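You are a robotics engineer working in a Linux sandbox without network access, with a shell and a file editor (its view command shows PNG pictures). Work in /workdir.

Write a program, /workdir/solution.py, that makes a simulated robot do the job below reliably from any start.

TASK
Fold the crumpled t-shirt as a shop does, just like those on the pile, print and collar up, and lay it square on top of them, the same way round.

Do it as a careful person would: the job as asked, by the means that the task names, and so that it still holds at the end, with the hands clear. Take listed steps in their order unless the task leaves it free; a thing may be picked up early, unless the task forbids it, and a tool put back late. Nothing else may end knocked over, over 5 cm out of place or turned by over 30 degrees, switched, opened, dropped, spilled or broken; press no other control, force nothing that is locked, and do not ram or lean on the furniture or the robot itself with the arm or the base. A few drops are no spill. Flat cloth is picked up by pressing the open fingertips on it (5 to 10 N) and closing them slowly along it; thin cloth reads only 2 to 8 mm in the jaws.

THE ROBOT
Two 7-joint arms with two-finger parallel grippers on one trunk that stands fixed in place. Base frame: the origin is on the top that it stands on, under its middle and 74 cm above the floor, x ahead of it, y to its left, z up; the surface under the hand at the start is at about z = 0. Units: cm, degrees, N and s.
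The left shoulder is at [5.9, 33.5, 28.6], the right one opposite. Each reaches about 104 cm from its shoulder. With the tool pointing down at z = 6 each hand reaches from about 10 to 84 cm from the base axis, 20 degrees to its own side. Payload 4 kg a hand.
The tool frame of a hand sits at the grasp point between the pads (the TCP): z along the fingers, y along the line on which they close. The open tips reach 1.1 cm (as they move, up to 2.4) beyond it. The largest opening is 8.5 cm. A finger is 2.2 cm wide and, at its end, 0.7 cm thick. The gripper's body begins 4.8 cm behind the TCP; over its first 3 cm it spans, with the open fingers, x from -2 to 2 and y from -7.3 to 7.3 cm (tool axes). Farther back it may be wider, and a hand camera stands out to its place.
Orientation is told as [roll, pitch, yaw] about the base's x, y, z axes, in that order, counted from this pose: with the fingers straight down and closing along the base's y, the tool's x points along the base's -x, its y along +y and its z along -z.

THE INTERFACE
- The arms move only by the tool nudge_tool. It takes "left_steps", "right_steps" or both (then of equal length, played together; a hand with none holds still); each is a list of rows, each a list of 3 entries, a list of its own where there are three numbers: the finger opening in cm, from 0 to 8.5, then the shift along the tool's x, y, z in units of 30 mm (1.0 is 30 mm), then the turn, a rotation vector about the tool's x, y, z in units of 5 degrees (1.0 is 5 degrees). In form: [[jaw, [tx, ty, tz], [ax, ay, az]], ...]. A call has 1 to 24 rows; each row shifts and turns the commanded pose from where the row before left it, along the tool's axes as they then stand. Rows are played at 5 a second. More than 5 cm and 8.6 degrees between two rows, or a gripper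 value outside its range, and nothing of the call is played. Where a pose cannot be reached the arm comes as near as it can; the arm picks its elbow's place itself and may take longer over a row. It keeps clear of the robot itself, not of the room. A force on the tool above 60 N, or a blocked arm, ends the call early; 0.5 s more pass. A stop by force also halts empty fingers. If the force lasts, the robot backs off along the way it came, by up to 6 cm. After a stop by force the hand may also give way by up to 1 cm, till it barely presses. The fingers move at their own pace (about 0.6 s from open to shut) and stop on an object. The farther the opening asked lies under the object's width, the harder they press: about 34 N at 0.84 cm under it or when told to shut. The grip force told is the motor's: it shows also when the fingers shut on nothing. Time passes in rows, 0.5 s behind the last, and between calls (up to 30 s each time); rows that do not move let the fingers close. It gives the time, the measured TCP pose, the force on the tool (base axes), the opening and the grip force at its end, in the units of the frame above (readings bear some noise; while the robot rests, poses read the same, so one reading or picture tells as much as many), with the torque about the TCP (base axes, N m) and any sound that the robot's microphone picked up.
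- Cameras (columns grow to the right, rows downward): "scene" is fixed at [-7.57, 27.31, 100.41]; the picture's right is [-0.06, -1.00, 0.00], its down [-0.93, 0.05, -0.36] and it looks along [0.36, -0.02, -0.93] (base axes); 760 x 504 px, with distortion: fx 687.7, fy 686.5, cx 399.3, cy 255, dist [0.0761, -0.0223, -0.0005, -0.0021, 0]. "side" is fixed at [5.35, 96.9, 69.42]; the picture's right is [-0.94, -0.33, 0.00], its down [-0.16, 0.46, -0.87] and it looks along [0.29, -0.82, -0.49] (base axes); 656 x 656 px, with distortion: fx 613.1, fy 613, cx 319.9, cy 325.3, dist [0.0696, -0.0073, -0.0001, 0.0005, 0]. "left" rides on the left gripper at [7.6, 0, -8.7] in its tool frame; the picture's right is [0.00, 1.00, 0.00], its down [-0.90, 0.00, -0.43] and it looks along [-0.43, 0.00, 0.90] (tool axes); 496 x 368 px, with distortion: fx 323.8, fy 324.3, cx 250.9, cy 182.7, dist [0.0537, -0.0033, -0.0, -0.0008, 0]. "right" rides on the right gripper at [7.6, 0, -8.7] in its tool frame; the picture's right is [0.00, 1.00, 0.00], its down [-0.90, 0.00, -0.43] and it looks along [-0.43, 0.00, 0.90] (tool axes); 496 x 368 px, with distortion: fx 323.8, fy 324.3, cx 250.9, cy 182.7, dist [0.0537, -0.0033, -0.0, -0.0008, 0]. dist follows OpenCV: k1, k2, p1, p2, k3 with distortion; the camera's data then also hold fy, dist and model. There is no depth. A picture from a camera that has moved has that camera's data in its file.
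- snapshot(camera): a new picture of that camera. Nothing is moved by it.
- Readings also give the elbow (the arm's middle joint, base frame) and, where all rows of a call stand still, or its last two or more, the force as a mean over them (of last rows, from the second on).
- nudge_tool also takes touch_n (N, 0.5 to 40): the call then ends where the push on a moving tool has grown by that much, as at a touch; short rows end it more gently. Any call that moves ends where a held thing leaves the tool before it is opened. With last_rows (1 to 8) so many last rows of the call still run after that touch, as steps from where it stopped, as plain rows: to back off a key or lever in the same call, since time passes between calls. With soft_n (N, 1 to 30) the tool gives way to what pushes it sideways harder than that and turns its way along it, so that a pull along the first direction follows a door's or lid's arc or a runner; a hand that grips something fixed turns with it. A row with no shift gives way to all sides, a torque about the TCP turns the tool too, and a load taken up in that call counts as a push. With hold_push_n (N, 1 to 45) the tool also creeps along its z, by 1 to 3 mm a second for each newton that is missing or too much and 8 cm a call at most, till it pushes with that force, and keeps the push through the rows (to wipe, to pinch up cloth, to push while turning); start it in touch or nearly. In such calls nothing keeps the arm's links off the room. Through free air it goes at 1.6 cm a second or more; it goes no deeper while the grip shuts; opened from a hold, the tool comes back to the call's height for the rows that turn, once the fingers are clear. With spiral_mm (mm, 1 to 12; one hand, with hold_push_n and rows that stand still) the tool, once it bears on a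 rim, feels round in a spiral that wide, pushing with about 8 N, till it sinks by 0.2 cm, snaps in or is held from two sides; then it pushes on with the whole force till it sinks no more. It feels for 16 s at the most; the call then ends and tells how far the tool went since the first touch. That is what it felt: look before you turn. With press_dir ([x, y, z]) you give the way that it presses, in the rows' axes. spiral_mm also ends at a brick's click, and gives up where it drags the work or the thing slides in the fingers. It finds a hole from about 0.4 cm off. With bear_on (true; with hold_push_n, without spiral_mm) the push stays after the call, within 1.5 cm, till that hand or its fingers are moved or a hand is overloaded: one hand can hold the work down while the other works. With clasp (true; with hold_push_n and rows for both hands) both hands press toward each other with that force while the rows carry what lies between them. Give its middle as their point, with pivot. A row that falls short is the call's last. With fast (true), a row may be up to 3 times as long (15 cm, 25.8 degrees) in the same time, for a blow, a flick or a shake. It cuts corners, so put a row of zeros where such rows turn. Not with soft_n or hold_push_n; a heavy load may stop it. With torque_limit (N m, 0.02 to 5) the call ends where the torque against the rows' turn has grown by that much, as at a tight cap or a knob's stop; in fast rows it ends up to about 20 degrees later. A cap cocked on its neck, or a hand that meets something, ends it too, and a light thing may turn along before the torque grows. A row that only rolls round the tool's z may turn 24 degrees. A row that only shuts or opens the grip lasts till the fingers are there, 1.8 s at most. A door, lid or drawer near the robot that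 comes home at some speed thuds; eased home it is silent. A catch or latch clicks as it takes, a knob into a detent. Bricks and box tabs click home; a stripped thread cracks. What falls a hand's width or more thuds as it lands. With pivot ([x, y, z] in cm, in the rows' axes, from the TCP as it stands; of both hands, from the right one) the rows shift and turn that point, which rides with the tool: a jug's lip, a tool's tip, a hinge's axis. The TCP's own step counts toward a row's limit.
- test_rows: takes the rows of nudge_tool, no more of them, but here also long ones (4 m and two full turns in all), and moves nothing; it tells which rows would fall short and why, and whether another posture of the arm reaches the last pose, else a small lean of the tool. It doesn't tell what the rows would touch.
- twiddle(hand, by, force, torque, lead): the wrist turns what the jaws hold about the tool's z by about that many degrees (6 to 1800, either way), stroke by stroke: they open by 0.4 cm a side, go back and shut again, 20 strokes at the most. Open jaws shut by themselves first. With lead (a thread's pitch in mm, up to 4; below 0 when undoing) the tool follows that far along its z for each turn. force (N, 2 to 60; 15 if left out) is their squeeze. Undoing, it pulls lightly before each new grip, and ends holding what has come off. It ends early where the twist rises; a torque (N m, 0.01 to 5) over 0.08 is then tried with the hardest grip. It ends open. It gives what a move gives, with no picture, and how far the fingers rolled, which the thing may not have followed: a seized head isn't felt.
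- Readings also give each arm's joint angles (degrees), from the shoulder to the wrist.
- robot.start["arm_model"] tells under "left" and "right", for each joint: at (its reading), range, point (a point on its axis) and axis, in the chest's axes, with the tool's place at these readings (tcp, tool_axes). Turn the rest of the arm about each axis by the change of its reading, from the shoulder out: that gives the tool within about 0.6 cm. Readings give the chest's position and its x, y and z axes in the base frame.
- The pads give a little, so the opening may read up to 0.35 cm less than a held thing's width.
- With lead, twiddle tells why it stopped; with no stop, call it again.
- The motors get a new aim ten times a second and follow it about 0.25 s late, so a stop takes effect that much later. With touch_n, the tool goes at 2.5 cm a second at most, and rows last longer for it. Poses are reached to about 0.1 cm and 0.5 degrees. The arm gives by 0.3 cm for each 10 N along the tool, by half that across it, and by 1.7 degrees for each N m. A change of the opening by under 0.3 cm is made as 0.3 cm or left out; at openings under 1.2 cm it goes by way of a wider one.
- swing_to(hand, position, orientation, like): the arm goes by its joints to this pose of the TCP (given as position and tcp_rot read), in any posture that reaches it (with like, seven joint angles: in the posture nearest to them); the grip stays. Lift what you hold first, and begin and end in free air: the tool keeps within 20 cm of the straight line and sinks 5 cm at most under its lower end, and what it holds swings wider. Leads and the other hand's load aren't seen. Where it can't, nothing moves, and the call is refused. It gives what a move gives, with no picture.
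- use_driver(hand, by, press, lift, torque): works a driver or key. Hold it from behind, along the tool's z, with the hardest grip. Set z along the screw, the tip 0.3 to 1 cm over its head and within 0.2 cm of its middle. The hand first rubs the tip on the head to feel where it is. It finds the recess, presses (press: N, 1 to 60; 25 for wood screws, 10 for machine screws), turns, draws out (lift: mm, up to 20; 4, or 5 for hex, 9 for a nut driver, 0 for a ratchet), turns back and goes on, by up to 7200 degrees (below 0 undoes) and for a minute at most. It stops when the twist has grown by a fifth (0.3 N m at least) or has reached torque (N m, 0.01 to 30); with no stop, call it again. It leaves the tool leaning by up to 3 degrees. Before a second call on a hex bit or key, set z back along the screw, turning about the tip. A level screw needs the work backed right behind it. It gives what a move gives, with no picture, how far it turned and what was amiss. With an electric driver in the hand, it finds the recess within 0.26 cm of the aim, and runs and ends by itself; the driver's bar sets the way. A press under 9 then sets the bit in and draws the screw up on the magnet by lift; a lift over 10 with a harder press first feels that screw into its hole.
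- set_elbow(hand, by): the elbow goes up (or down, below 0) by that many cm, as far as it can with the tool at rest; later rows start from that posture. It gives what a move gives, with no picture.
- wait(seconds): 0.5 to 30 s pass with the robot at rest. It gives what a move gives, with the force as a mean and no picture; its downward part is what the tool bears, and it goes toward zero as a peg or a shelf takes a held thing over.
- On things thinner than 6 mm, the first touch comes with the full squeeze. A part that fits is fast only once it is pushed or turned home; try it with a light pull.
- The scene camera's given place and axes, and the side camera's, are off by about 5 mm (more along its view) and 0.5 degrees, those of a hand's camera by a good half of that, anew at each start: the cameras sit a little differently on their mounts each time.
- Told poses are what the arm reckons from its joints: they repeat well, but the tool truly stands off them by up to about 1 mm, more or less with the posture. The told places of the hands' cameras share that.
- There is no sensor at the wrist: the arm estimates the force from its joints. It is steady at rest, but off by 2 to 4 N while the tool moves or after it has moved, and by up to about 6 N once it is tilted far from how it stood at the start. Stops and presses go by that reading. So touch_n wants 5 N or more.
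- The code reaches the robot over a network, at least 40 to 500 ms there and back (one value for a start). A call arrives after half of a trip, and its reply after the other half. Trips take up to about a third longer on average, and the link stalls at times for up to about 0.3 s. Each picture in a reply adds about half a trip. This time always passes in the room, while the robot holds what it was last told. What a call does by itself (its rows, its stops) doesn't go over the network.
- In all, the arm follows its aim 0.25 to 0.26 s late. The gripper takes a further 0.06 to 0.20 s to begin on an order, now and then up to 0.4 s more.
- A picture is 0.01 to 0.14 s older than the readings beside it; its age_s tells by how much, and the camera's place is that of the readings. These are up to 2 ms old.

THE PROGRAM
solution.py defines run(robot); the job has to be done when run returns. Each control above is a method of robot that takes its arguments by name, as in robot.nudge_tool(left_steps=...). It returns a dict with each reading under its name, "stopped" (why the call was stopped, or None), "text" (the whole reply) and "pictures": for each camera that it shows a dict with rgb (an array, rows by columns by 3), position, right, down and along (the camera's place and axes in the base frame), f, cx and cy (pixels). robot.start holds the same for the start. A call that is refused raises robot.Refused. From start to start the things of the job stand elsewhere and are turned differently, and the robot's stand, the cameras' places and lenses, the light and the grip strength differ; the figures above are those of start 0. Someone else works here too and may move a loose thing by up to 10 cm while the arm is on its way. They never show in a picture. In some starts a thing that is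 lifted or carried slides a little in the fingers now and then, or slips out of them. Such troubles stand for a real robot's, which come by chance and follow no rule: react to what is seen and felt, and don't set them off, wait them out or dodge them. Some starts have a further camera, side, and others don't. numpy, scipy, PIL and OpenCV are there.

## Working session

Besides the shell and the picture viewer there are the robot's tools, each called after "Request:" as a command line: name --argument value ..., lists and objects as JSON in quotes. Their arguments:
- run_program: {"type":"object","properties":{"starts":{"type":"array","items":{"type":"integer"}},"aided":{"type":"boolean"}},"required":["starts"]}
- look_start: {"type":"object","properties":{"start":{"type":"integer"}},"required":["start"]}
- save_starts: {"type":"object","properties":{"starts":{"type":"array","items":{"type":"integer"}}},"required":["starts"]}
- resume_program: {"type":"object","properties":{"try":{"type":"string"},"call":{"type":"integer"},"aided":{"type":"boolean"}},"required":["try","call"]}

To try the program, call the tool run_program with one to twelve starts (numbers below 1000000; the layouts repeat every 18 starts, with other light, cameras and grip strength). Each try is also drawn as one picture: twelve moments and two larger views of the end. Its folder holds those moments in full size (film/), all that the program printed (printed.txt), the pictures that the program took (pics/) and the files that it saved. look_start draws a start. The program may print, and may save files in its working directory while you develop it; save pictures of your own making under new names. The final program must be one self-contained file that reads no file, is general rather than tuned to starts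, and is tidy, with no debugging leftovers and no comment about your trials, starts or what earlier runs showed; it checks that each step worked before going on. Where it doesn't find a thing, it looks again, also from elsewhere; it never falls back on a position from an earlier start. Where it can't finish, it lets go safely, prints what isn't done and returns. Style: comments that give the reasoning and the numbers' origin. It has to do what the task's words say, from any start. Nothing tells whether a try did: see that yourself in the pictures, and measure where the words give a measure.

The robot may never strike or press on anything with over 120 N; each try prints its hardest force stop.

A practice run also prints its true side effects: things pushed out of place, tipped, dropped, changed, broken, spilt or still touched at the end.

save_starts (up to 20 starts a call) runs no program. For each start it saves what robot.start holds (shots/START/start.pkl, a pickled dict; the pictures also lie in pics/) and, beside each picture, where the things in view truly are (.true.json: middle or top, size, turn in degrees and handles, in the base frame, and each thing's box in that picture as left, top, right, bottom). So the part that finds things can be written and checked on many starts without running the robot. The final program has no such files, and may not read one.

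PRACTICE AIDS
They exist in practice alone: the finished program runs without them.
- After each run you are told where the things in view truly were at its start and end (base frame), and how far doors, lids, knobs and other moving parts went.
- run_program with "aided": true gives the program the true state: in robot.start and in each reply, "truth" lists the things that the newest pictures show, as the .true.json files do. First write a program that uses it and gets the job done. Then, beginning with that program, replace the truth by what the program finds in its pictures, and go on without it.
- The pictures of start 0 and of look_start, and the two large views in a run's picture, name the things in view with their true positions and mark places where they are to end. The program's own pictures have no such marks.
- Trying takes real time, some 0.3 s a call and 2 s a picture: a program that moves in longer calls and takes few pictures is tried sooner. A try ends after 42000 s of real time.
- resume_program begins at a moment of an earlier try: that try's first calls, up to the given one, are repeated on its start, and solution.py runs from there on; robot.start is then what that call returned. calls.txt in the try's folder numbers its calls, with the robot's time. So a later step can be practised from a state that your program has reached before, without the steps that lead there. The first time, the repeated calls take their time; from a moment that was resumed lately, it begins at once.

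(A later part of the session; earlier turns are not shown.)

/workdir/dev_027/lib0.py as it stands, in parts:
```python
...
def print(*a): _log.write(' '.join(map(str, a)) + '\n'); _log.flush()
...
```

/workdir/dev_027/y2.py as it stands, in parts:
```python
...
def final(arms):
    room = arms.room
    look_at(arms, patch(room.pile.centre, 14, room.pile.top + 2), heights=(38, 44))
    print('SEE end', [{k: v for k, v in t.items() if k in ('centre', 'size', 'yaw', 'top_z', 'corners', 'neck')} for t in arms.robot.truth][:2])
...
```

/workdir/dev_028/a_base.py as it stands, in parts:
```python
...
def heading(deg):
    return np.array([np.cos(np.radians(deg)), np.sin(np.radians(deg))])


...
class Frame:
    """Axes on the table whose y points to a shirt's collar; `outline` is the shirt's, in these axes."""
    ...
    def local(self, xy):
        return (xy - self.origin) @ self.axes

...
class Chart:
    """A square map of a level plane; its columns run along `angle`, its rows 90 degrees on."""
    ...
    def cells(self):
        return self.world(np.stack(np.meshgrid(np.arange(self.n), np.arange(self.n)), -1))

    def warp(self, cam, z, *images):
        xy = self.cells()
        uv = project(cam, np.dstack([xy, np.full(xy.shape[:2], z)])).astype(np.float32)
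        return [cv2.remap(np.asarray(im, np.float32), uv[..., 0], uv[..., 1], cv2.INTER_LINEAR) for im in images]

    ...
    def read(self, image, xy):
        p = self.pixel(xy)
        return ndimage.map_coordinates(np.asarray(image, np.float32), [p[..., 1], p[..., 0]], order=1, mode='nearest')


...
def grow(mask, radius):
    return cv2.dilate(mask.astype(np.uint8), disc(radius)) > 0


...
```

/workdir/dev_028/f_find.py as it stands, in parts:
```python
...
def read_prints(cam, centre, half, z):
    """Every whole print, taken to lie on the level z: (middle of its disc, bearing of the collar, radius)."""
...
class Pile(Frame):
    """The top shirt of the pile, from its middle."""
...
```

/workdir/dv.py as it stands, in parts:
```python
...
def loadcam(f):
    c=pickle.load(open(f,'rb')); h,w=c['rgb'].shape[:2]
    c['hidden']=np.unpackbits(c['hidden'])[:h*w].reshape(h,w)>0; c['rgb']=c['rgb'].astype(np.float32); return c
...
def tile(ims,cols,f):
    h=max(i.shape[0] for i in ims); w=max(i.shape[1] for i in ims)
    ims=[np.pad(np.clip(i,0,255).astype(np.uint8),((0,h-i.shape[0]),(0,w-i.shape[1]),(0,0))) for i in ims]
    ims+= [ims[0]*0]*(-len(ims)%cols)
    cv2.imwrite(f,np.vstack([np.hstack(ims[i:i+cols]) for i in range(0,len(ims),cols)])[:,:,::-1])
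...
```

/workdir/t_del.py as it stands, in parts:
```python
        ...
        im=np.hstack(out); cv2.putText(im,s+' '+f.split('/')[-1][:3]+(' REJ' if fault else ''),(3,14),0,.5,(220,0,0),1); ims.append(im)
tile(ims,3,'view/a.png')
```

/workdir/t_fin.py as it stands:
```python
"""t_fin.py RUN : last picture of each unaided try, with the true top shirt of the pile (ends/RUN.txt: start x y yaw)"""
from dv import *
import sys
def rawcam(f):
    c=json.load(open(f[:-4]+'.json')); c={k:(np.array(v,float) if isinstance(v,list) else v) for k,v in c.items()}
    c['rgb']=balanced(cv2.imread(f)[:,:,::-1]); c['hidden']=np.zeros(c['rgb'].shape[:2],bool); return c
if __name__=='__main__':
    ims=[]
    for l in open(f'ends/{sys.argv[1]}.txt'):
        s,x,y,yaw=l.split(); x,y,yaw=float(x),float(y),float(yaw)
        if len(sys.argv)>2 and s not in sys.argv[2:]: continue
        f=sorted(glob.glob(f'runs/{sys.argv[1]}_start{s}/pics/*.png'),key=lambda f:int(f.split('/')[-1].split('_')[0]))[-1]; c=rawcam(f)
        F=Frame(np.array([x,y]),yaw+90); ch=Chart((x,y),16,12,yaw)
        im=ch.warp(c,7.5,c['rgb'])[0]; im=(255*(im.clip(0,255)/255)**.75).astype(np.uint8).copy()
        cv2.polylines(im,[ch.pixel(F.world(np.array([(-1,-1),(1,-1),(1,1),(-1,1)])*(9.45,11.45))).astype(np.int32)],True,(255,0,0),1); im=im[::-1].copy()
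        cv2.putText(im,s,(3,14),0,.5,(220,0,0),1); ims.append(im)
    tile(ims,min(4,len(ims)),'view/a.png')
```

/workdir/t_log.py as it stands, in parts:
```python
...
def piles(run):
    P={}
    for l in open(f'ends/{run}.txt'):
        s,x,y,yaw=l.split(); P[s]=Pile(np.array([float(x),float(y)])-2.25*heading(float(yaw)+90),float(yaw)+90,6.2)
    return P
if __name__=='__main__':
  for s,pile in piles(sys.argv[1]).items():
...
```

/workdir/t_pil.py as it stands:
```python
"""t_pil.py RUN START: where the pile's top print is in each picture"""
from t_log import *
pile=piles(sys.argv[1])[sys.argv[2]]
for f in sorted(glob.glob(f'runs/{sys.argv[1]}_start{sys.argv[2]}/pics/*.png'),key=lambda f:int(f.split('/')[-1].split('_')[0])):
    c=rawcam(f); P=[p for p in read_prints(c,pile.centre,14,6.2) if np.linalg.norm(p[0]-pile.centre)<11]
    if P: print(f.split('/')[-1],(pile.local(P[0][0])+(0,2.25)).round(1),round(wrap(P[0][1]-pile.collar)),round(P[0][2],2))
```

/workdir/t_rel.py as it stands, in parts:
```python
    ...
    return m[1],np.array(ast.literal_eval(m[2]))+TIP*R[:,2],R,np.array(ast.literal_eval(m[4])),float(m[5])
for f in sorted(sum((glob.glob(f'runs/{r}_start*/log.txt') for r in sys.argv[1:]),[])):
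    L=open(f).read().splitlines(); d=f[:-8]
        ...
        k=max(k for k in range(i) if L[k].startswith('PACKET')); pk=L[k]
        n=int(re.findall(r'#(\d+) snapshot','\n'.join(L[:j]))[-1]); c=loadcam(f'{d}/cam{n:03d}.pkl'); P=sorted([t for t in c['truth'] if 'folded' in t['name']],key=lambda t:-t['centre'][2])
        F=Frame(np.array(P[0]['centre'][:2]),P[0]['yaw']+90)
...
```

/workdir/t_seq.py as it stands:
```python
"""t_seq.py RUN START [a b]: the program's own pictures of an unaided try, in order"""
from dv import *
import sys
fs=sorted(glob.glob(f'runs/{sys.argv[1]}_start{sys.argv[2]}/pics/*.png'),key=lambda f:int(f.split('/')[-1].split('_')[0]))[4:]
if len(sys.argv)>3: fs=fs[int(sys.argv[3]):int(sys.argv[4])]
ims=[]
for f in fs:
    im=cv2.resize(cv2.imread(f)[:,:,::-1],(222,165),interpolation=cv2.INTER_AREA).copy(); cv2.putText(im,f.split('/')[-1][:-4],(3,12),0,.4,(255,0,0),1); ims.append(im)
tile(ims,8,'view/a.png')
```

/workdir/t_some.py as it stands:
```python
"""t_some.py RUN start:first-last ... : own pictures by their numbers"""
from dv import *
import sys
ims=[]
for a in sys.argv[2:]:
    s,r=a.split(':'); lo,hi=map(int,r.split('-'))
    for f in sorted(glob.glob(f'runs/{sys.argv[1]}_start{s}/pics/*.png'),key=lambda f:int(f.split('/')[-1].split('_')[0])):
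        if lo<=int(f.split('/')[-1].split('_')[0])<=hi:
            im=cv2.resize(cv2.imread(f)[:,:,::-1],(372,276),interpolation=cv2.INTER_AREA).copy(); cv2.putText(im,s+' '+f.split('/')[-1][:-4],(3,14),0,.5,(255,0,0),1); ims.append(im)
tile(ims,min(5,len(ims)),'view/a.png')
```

View /workdir/view/b.png

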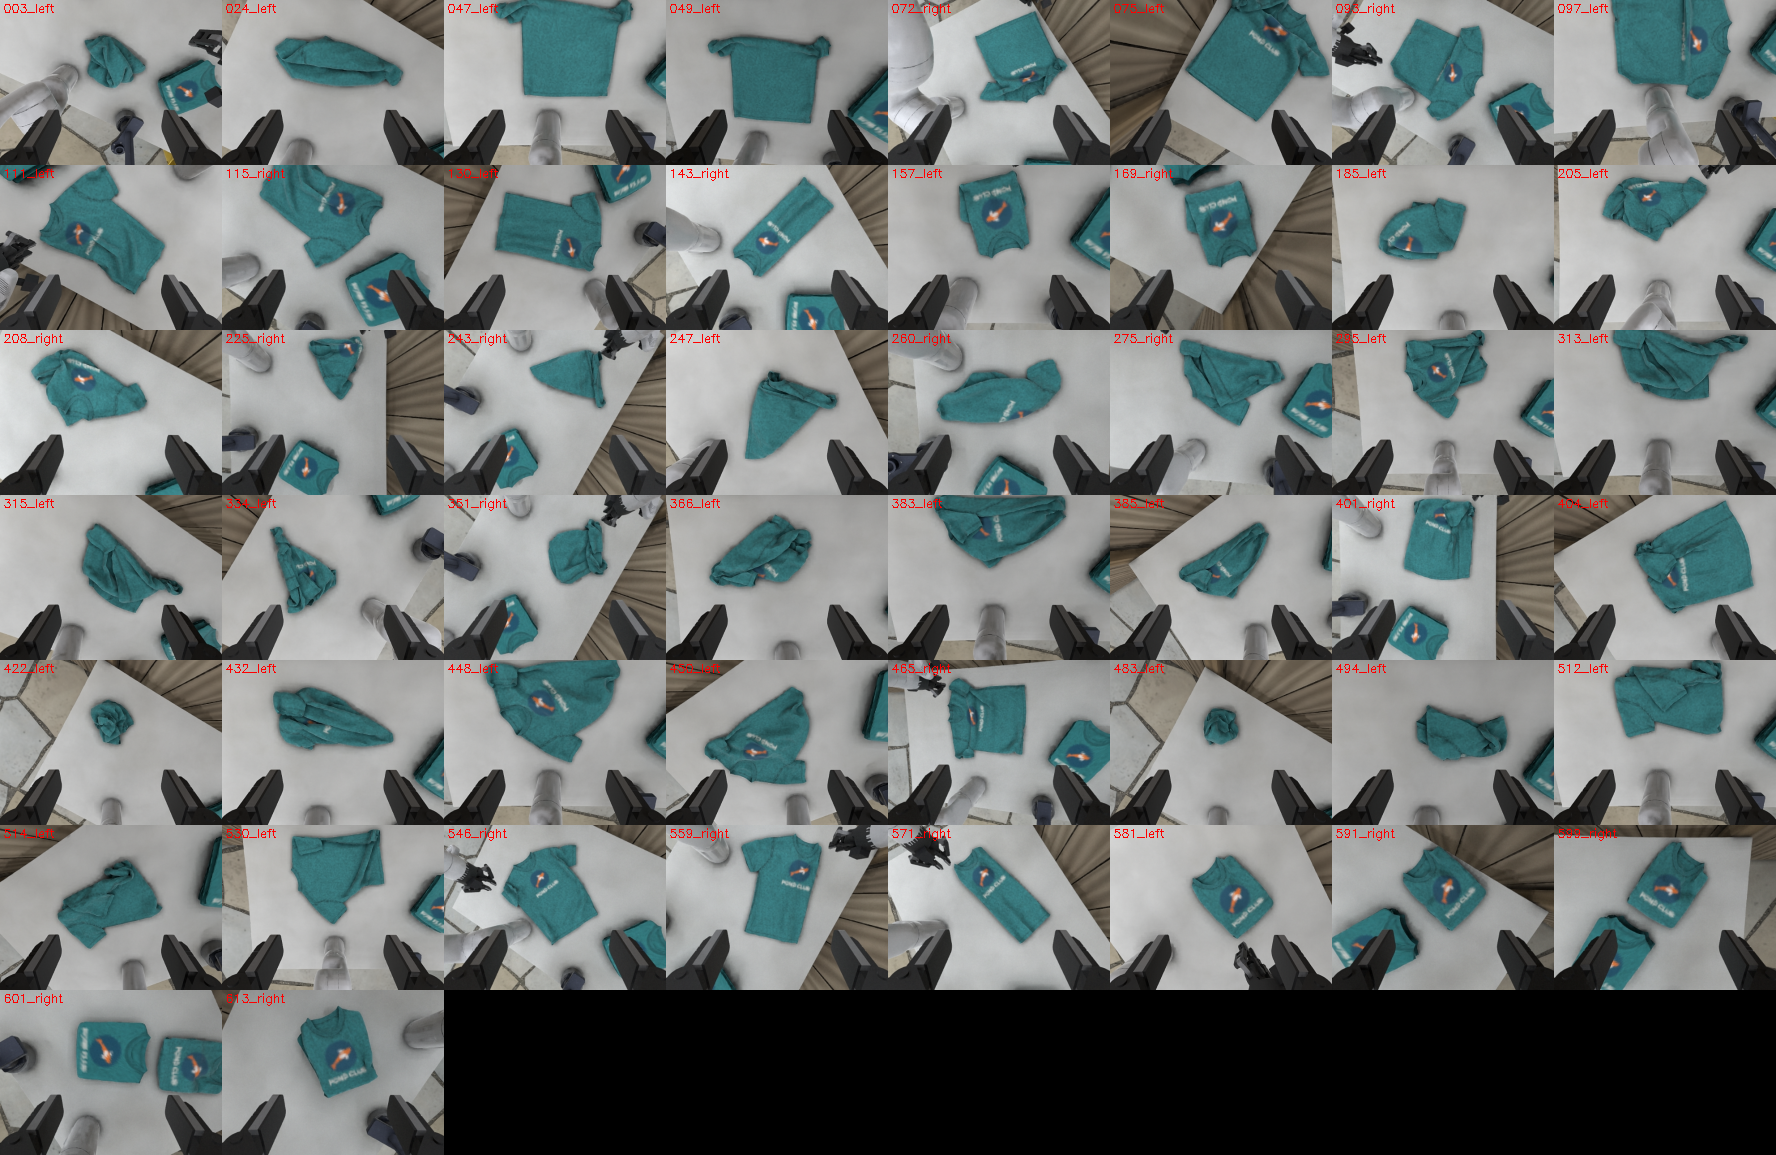

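View /workdir/view/c.png

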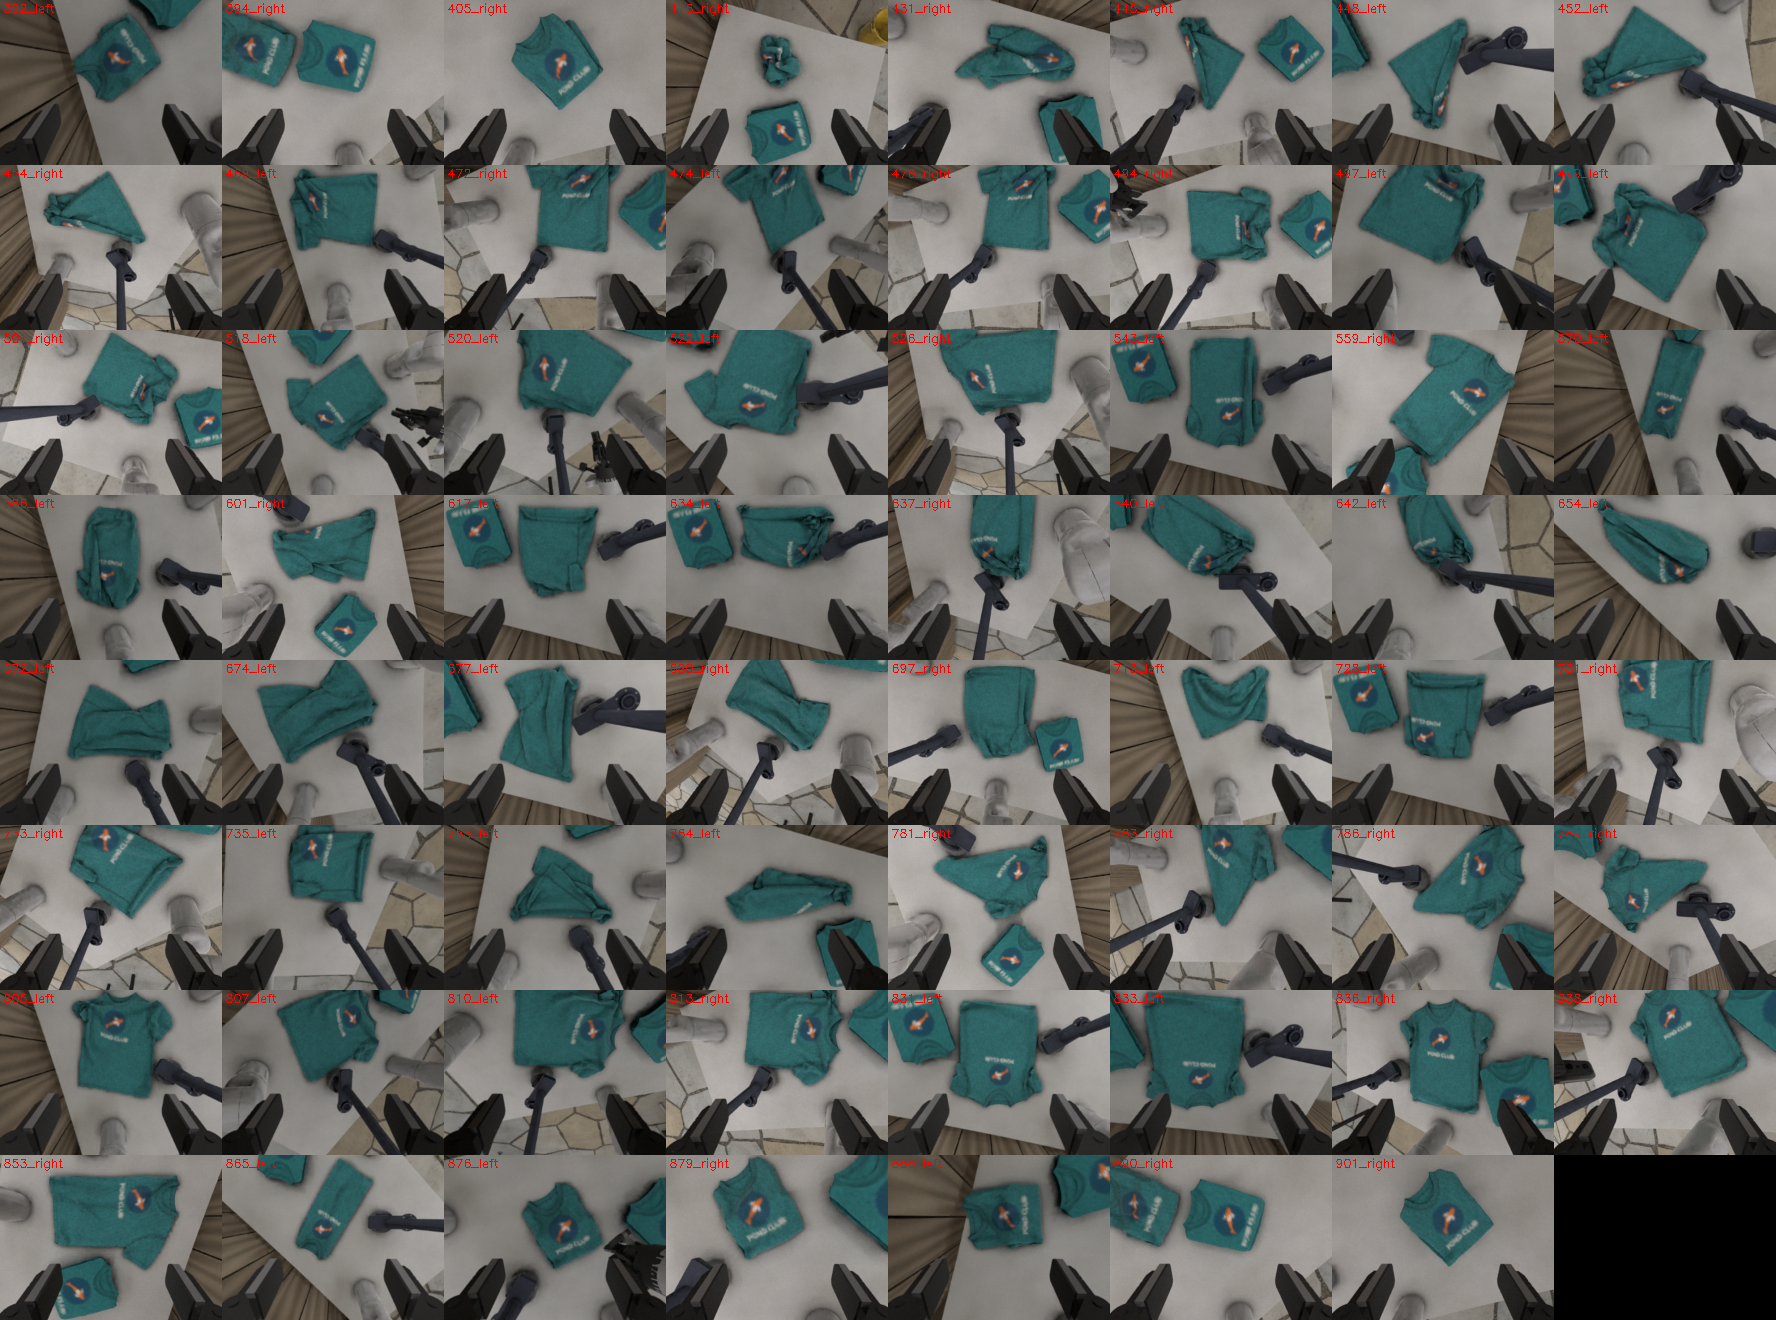

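```bash
cd /workdir && cat > t_rough.py <<'EOF'
from t_log import *
import re,ast,dv
dv.note=lambda *a:None
def cases():
    for f in sorted(sum((glob.glob(f'runs/{r}_start*/log.txt') for r in ('026','027')),[])):
        L=open(f).read().splitlines(); d=f[:-8]
        for j,l in enumerate(L):
            if not l.startswith('ON PILE'): continue
            n=int(re.findall(r'#(\d+) snapshot','\n'.join(L[:j]))[-1]); c=loadcam(f'{d}/cam{n:03d}.pkl'); P=sorted([t for t in c['truth'] if 'folded' in t['name']],key=lambda t:-t['centre'][2]); t=[t for t in c['truth'] if 'neck' in t][0]
            yield d[5:].replace('_start',' '),c,Pile(np.array(P[0]['centre'][:2])-2.25*heading(P[0]['yaw']+90),P[0]['yaw']+90,6.2),t['top_z']
    P=piles('028')
    for s,n in ((108,853),(109,440),(110,182),(110,754),(111,175),(112,173),(113,437),(114,145),(114,459),(115,613),(116,405),(116,901),(117,144),(117,347),(118,554),(119,139)):
        yield f'{s} {n}',rawcam(glob.glob(f'runs/028_start{s}/pics/{n}_*.png')[0]),P[str(s)],0
def rough(c,pile):
    middle,collar,_=read_prints(c,pile.centre,20,pile.top+2)[0]
    chart=Chart(middle,14,4,collar-90); rgb=chart.warp(c,pile.top+2,c['rgb'])[0]
    x,y=np.moveaxis(Frame(middle,collar).local(chart.cells()),-1,0)
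    red=rgb[...,0]/np.maximum(rgb[...,1],1); body=(abs(x)<7.2)&(y>-9.3)&(y<4)&(np.hypot(x,y)>5.4)
    plain=body&~grow(red>np.median(red[body])+0.12,1)
    light=np.log(cv2.GaussianBlur(rgb[...,1],(0,0),1.2)); dark=np.median(light[plain])-light
    return dark*plain,rgb,np.sort(dark[plain])[::-1][[4,16,48]]
if __name__=='__main__':
    R=[]
    for name,c,pile,z in cases():
        d,rgb,v=rough(c,pile); R.append((v[1],name,z,v,d,rgb))
    ims=[]
    for _,name,z,v,d,rgb in sorted(R,key=lambda r:r[0]):
        print(name,z,v.round(2)); im=cv2.resize((255*(rgb.clip(0,255)/255)**.75).astype(np.uint8),(224,224))[::-1].copy(); cv2.putText(im,f'{name} z{z} {v[1]:.2f}',(3,14),0,.45,(220,0,0),1); ims.append(im)
    tile(ims,8,'view/a.png')
EOF
OMP_NUM_THREADS=1 python3 t_rough.py
```

```text
027 62 9.3 [0.06 0.04 0.04]
026 37 9.7 [0.06 0.05 0.04]
027 65 9.3 [0.06 0.05 0.05]
110 182 0 [0.08 0.07 0.06]
109 440 0 [0.11 0.08 0.05]
119 139 0 [0.17 0.09 0.06]
116 405 0 [0.12 0.1  0.08]
026 40 9.7 [0.16 0.1  0.06]
026 52 9.3 [0.12 0.1  0.07]
027 58 9.7 [0.11 0.1  0.09]
026 49 9.8 [0.12 0.11 0.07]
027 66 9.8 [0.15 0.11 0.07]
027 56 10.5 [0.13 0.12 0.1 ]
110 754 0 [0.13 0.12 0.09]
026 50 11.1 [0.13 0.12 0.1 ]
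117 144 0 [0.13 0.12 0.11]
026 46 10.4 [0.17 0.12 0.08]
108 853 0 [0.15 0.12 0.09]
114 145 0 [0.2  0.13 0.1 ]
026 44 9.6 [0.16 0.13 0.09]
027 63 10.0 [0.21 0.14 0.11]
027 57 9.6 [0.18 0.15 0.1 ]
026 53 9.5 [0.24 0.15 0.1 ]
111 175 0 [0.2  0.18 0.15]
116 901 0 [0.22 0.18 0.09]
027 60 10.5 [0.24 0.19 0.14]
117 347 0 [0.24 0.22 0.19]
026 43 10.0 [0.27 0.23 0.11]
026 41 9.7 [0.27 0.24 0.19]
113 437 0 [0.38 0.24 0.08]
027 64 9.6 [0.32 0.25 0.16]
027 57 10.0 [0.29 0.25 0.19]
115 613 0 [0.36 0.26 0.17]
114 459 0 [0.3  0.26 0.19]
112 173 0 [0.3  0.27 0.2 ]
027 54 10.1 [0.33 0.29 0.19]
027 69 9.8 [0.38 0.33 0.16]
118 554 0 [0.39 0.36 0.27]
027 56 9.8 [0.43 0.37 0.25]/workdir/t_rough.py:20: RuntimeWarning: divide by zero encountered in log
  light=np.log(cv2.GaussianBlur(rgb[...,1],(0,0),1.2)); dark=np.median(light[plain])-light
/workdir/t_rough.py:21: RuntimeWarning: invalid value encountered in multiply
  return dark*plain,rgb,np.sort(dark[plain])[::-1][[4,16,48]]
```

View /workdir/view/a.png

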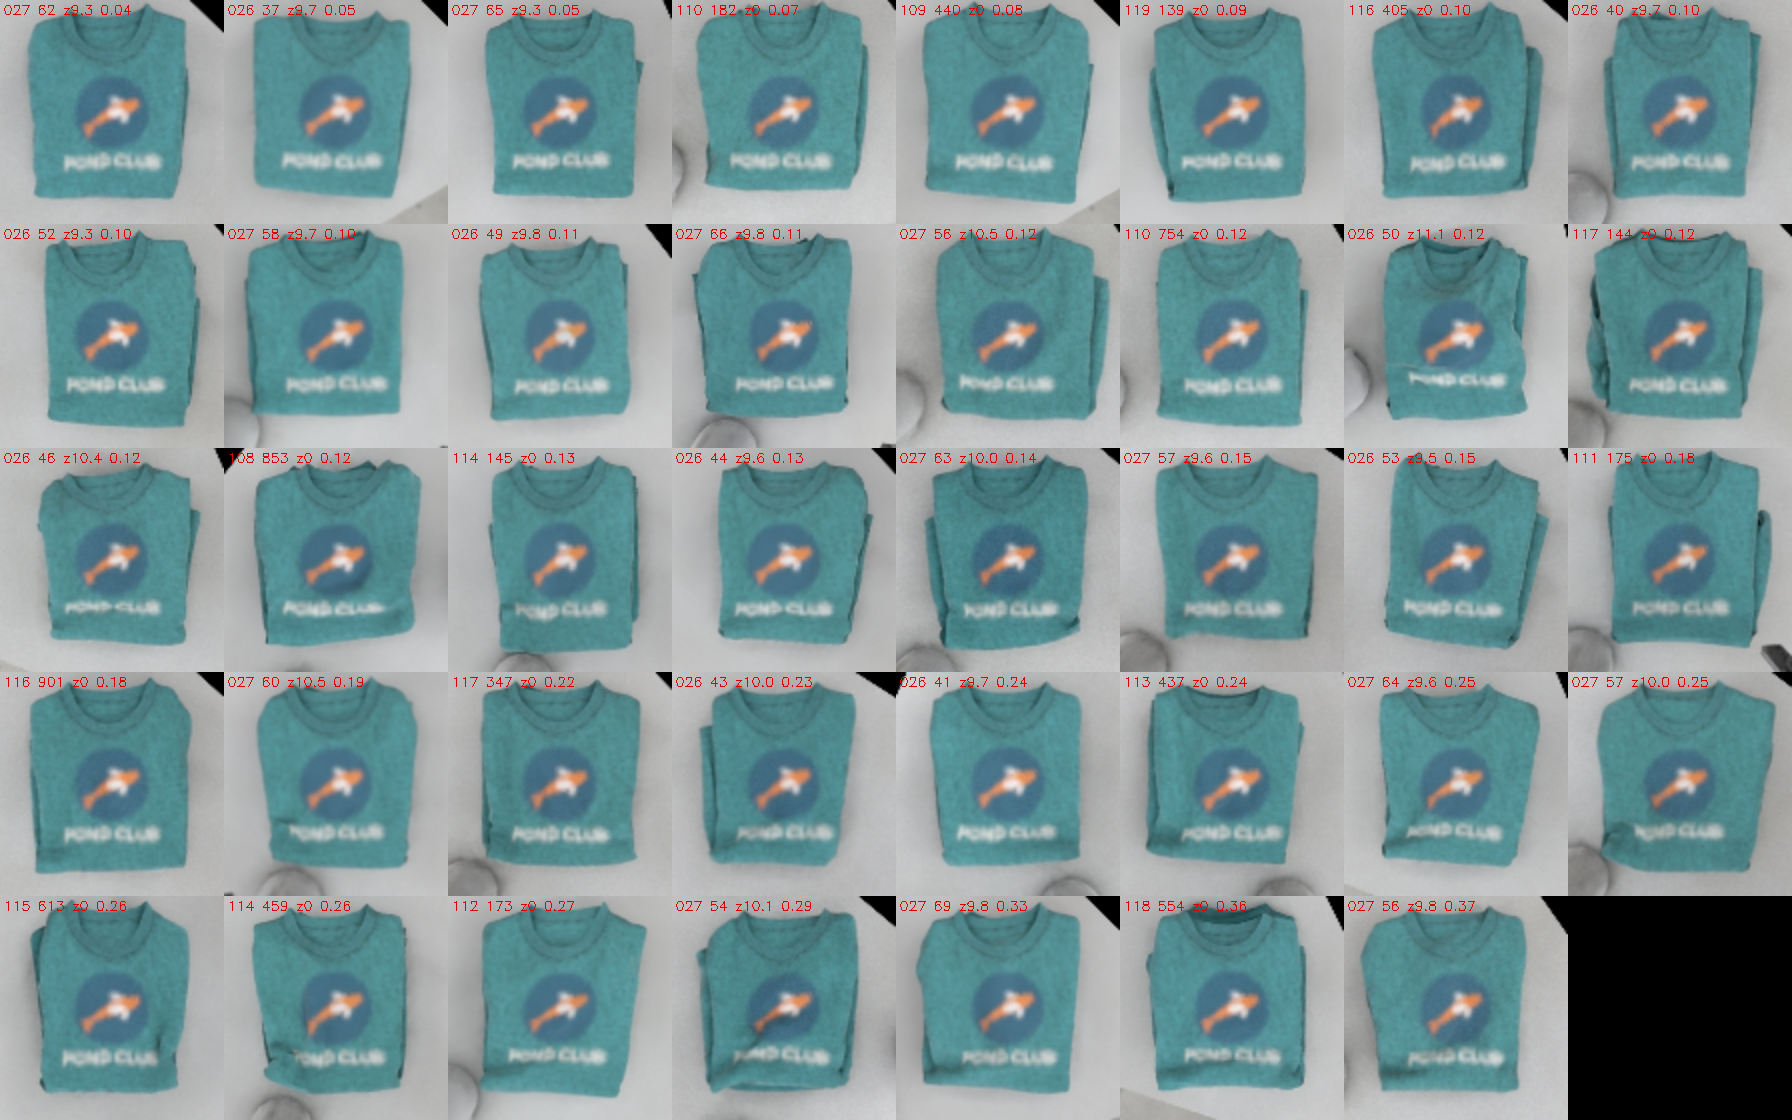

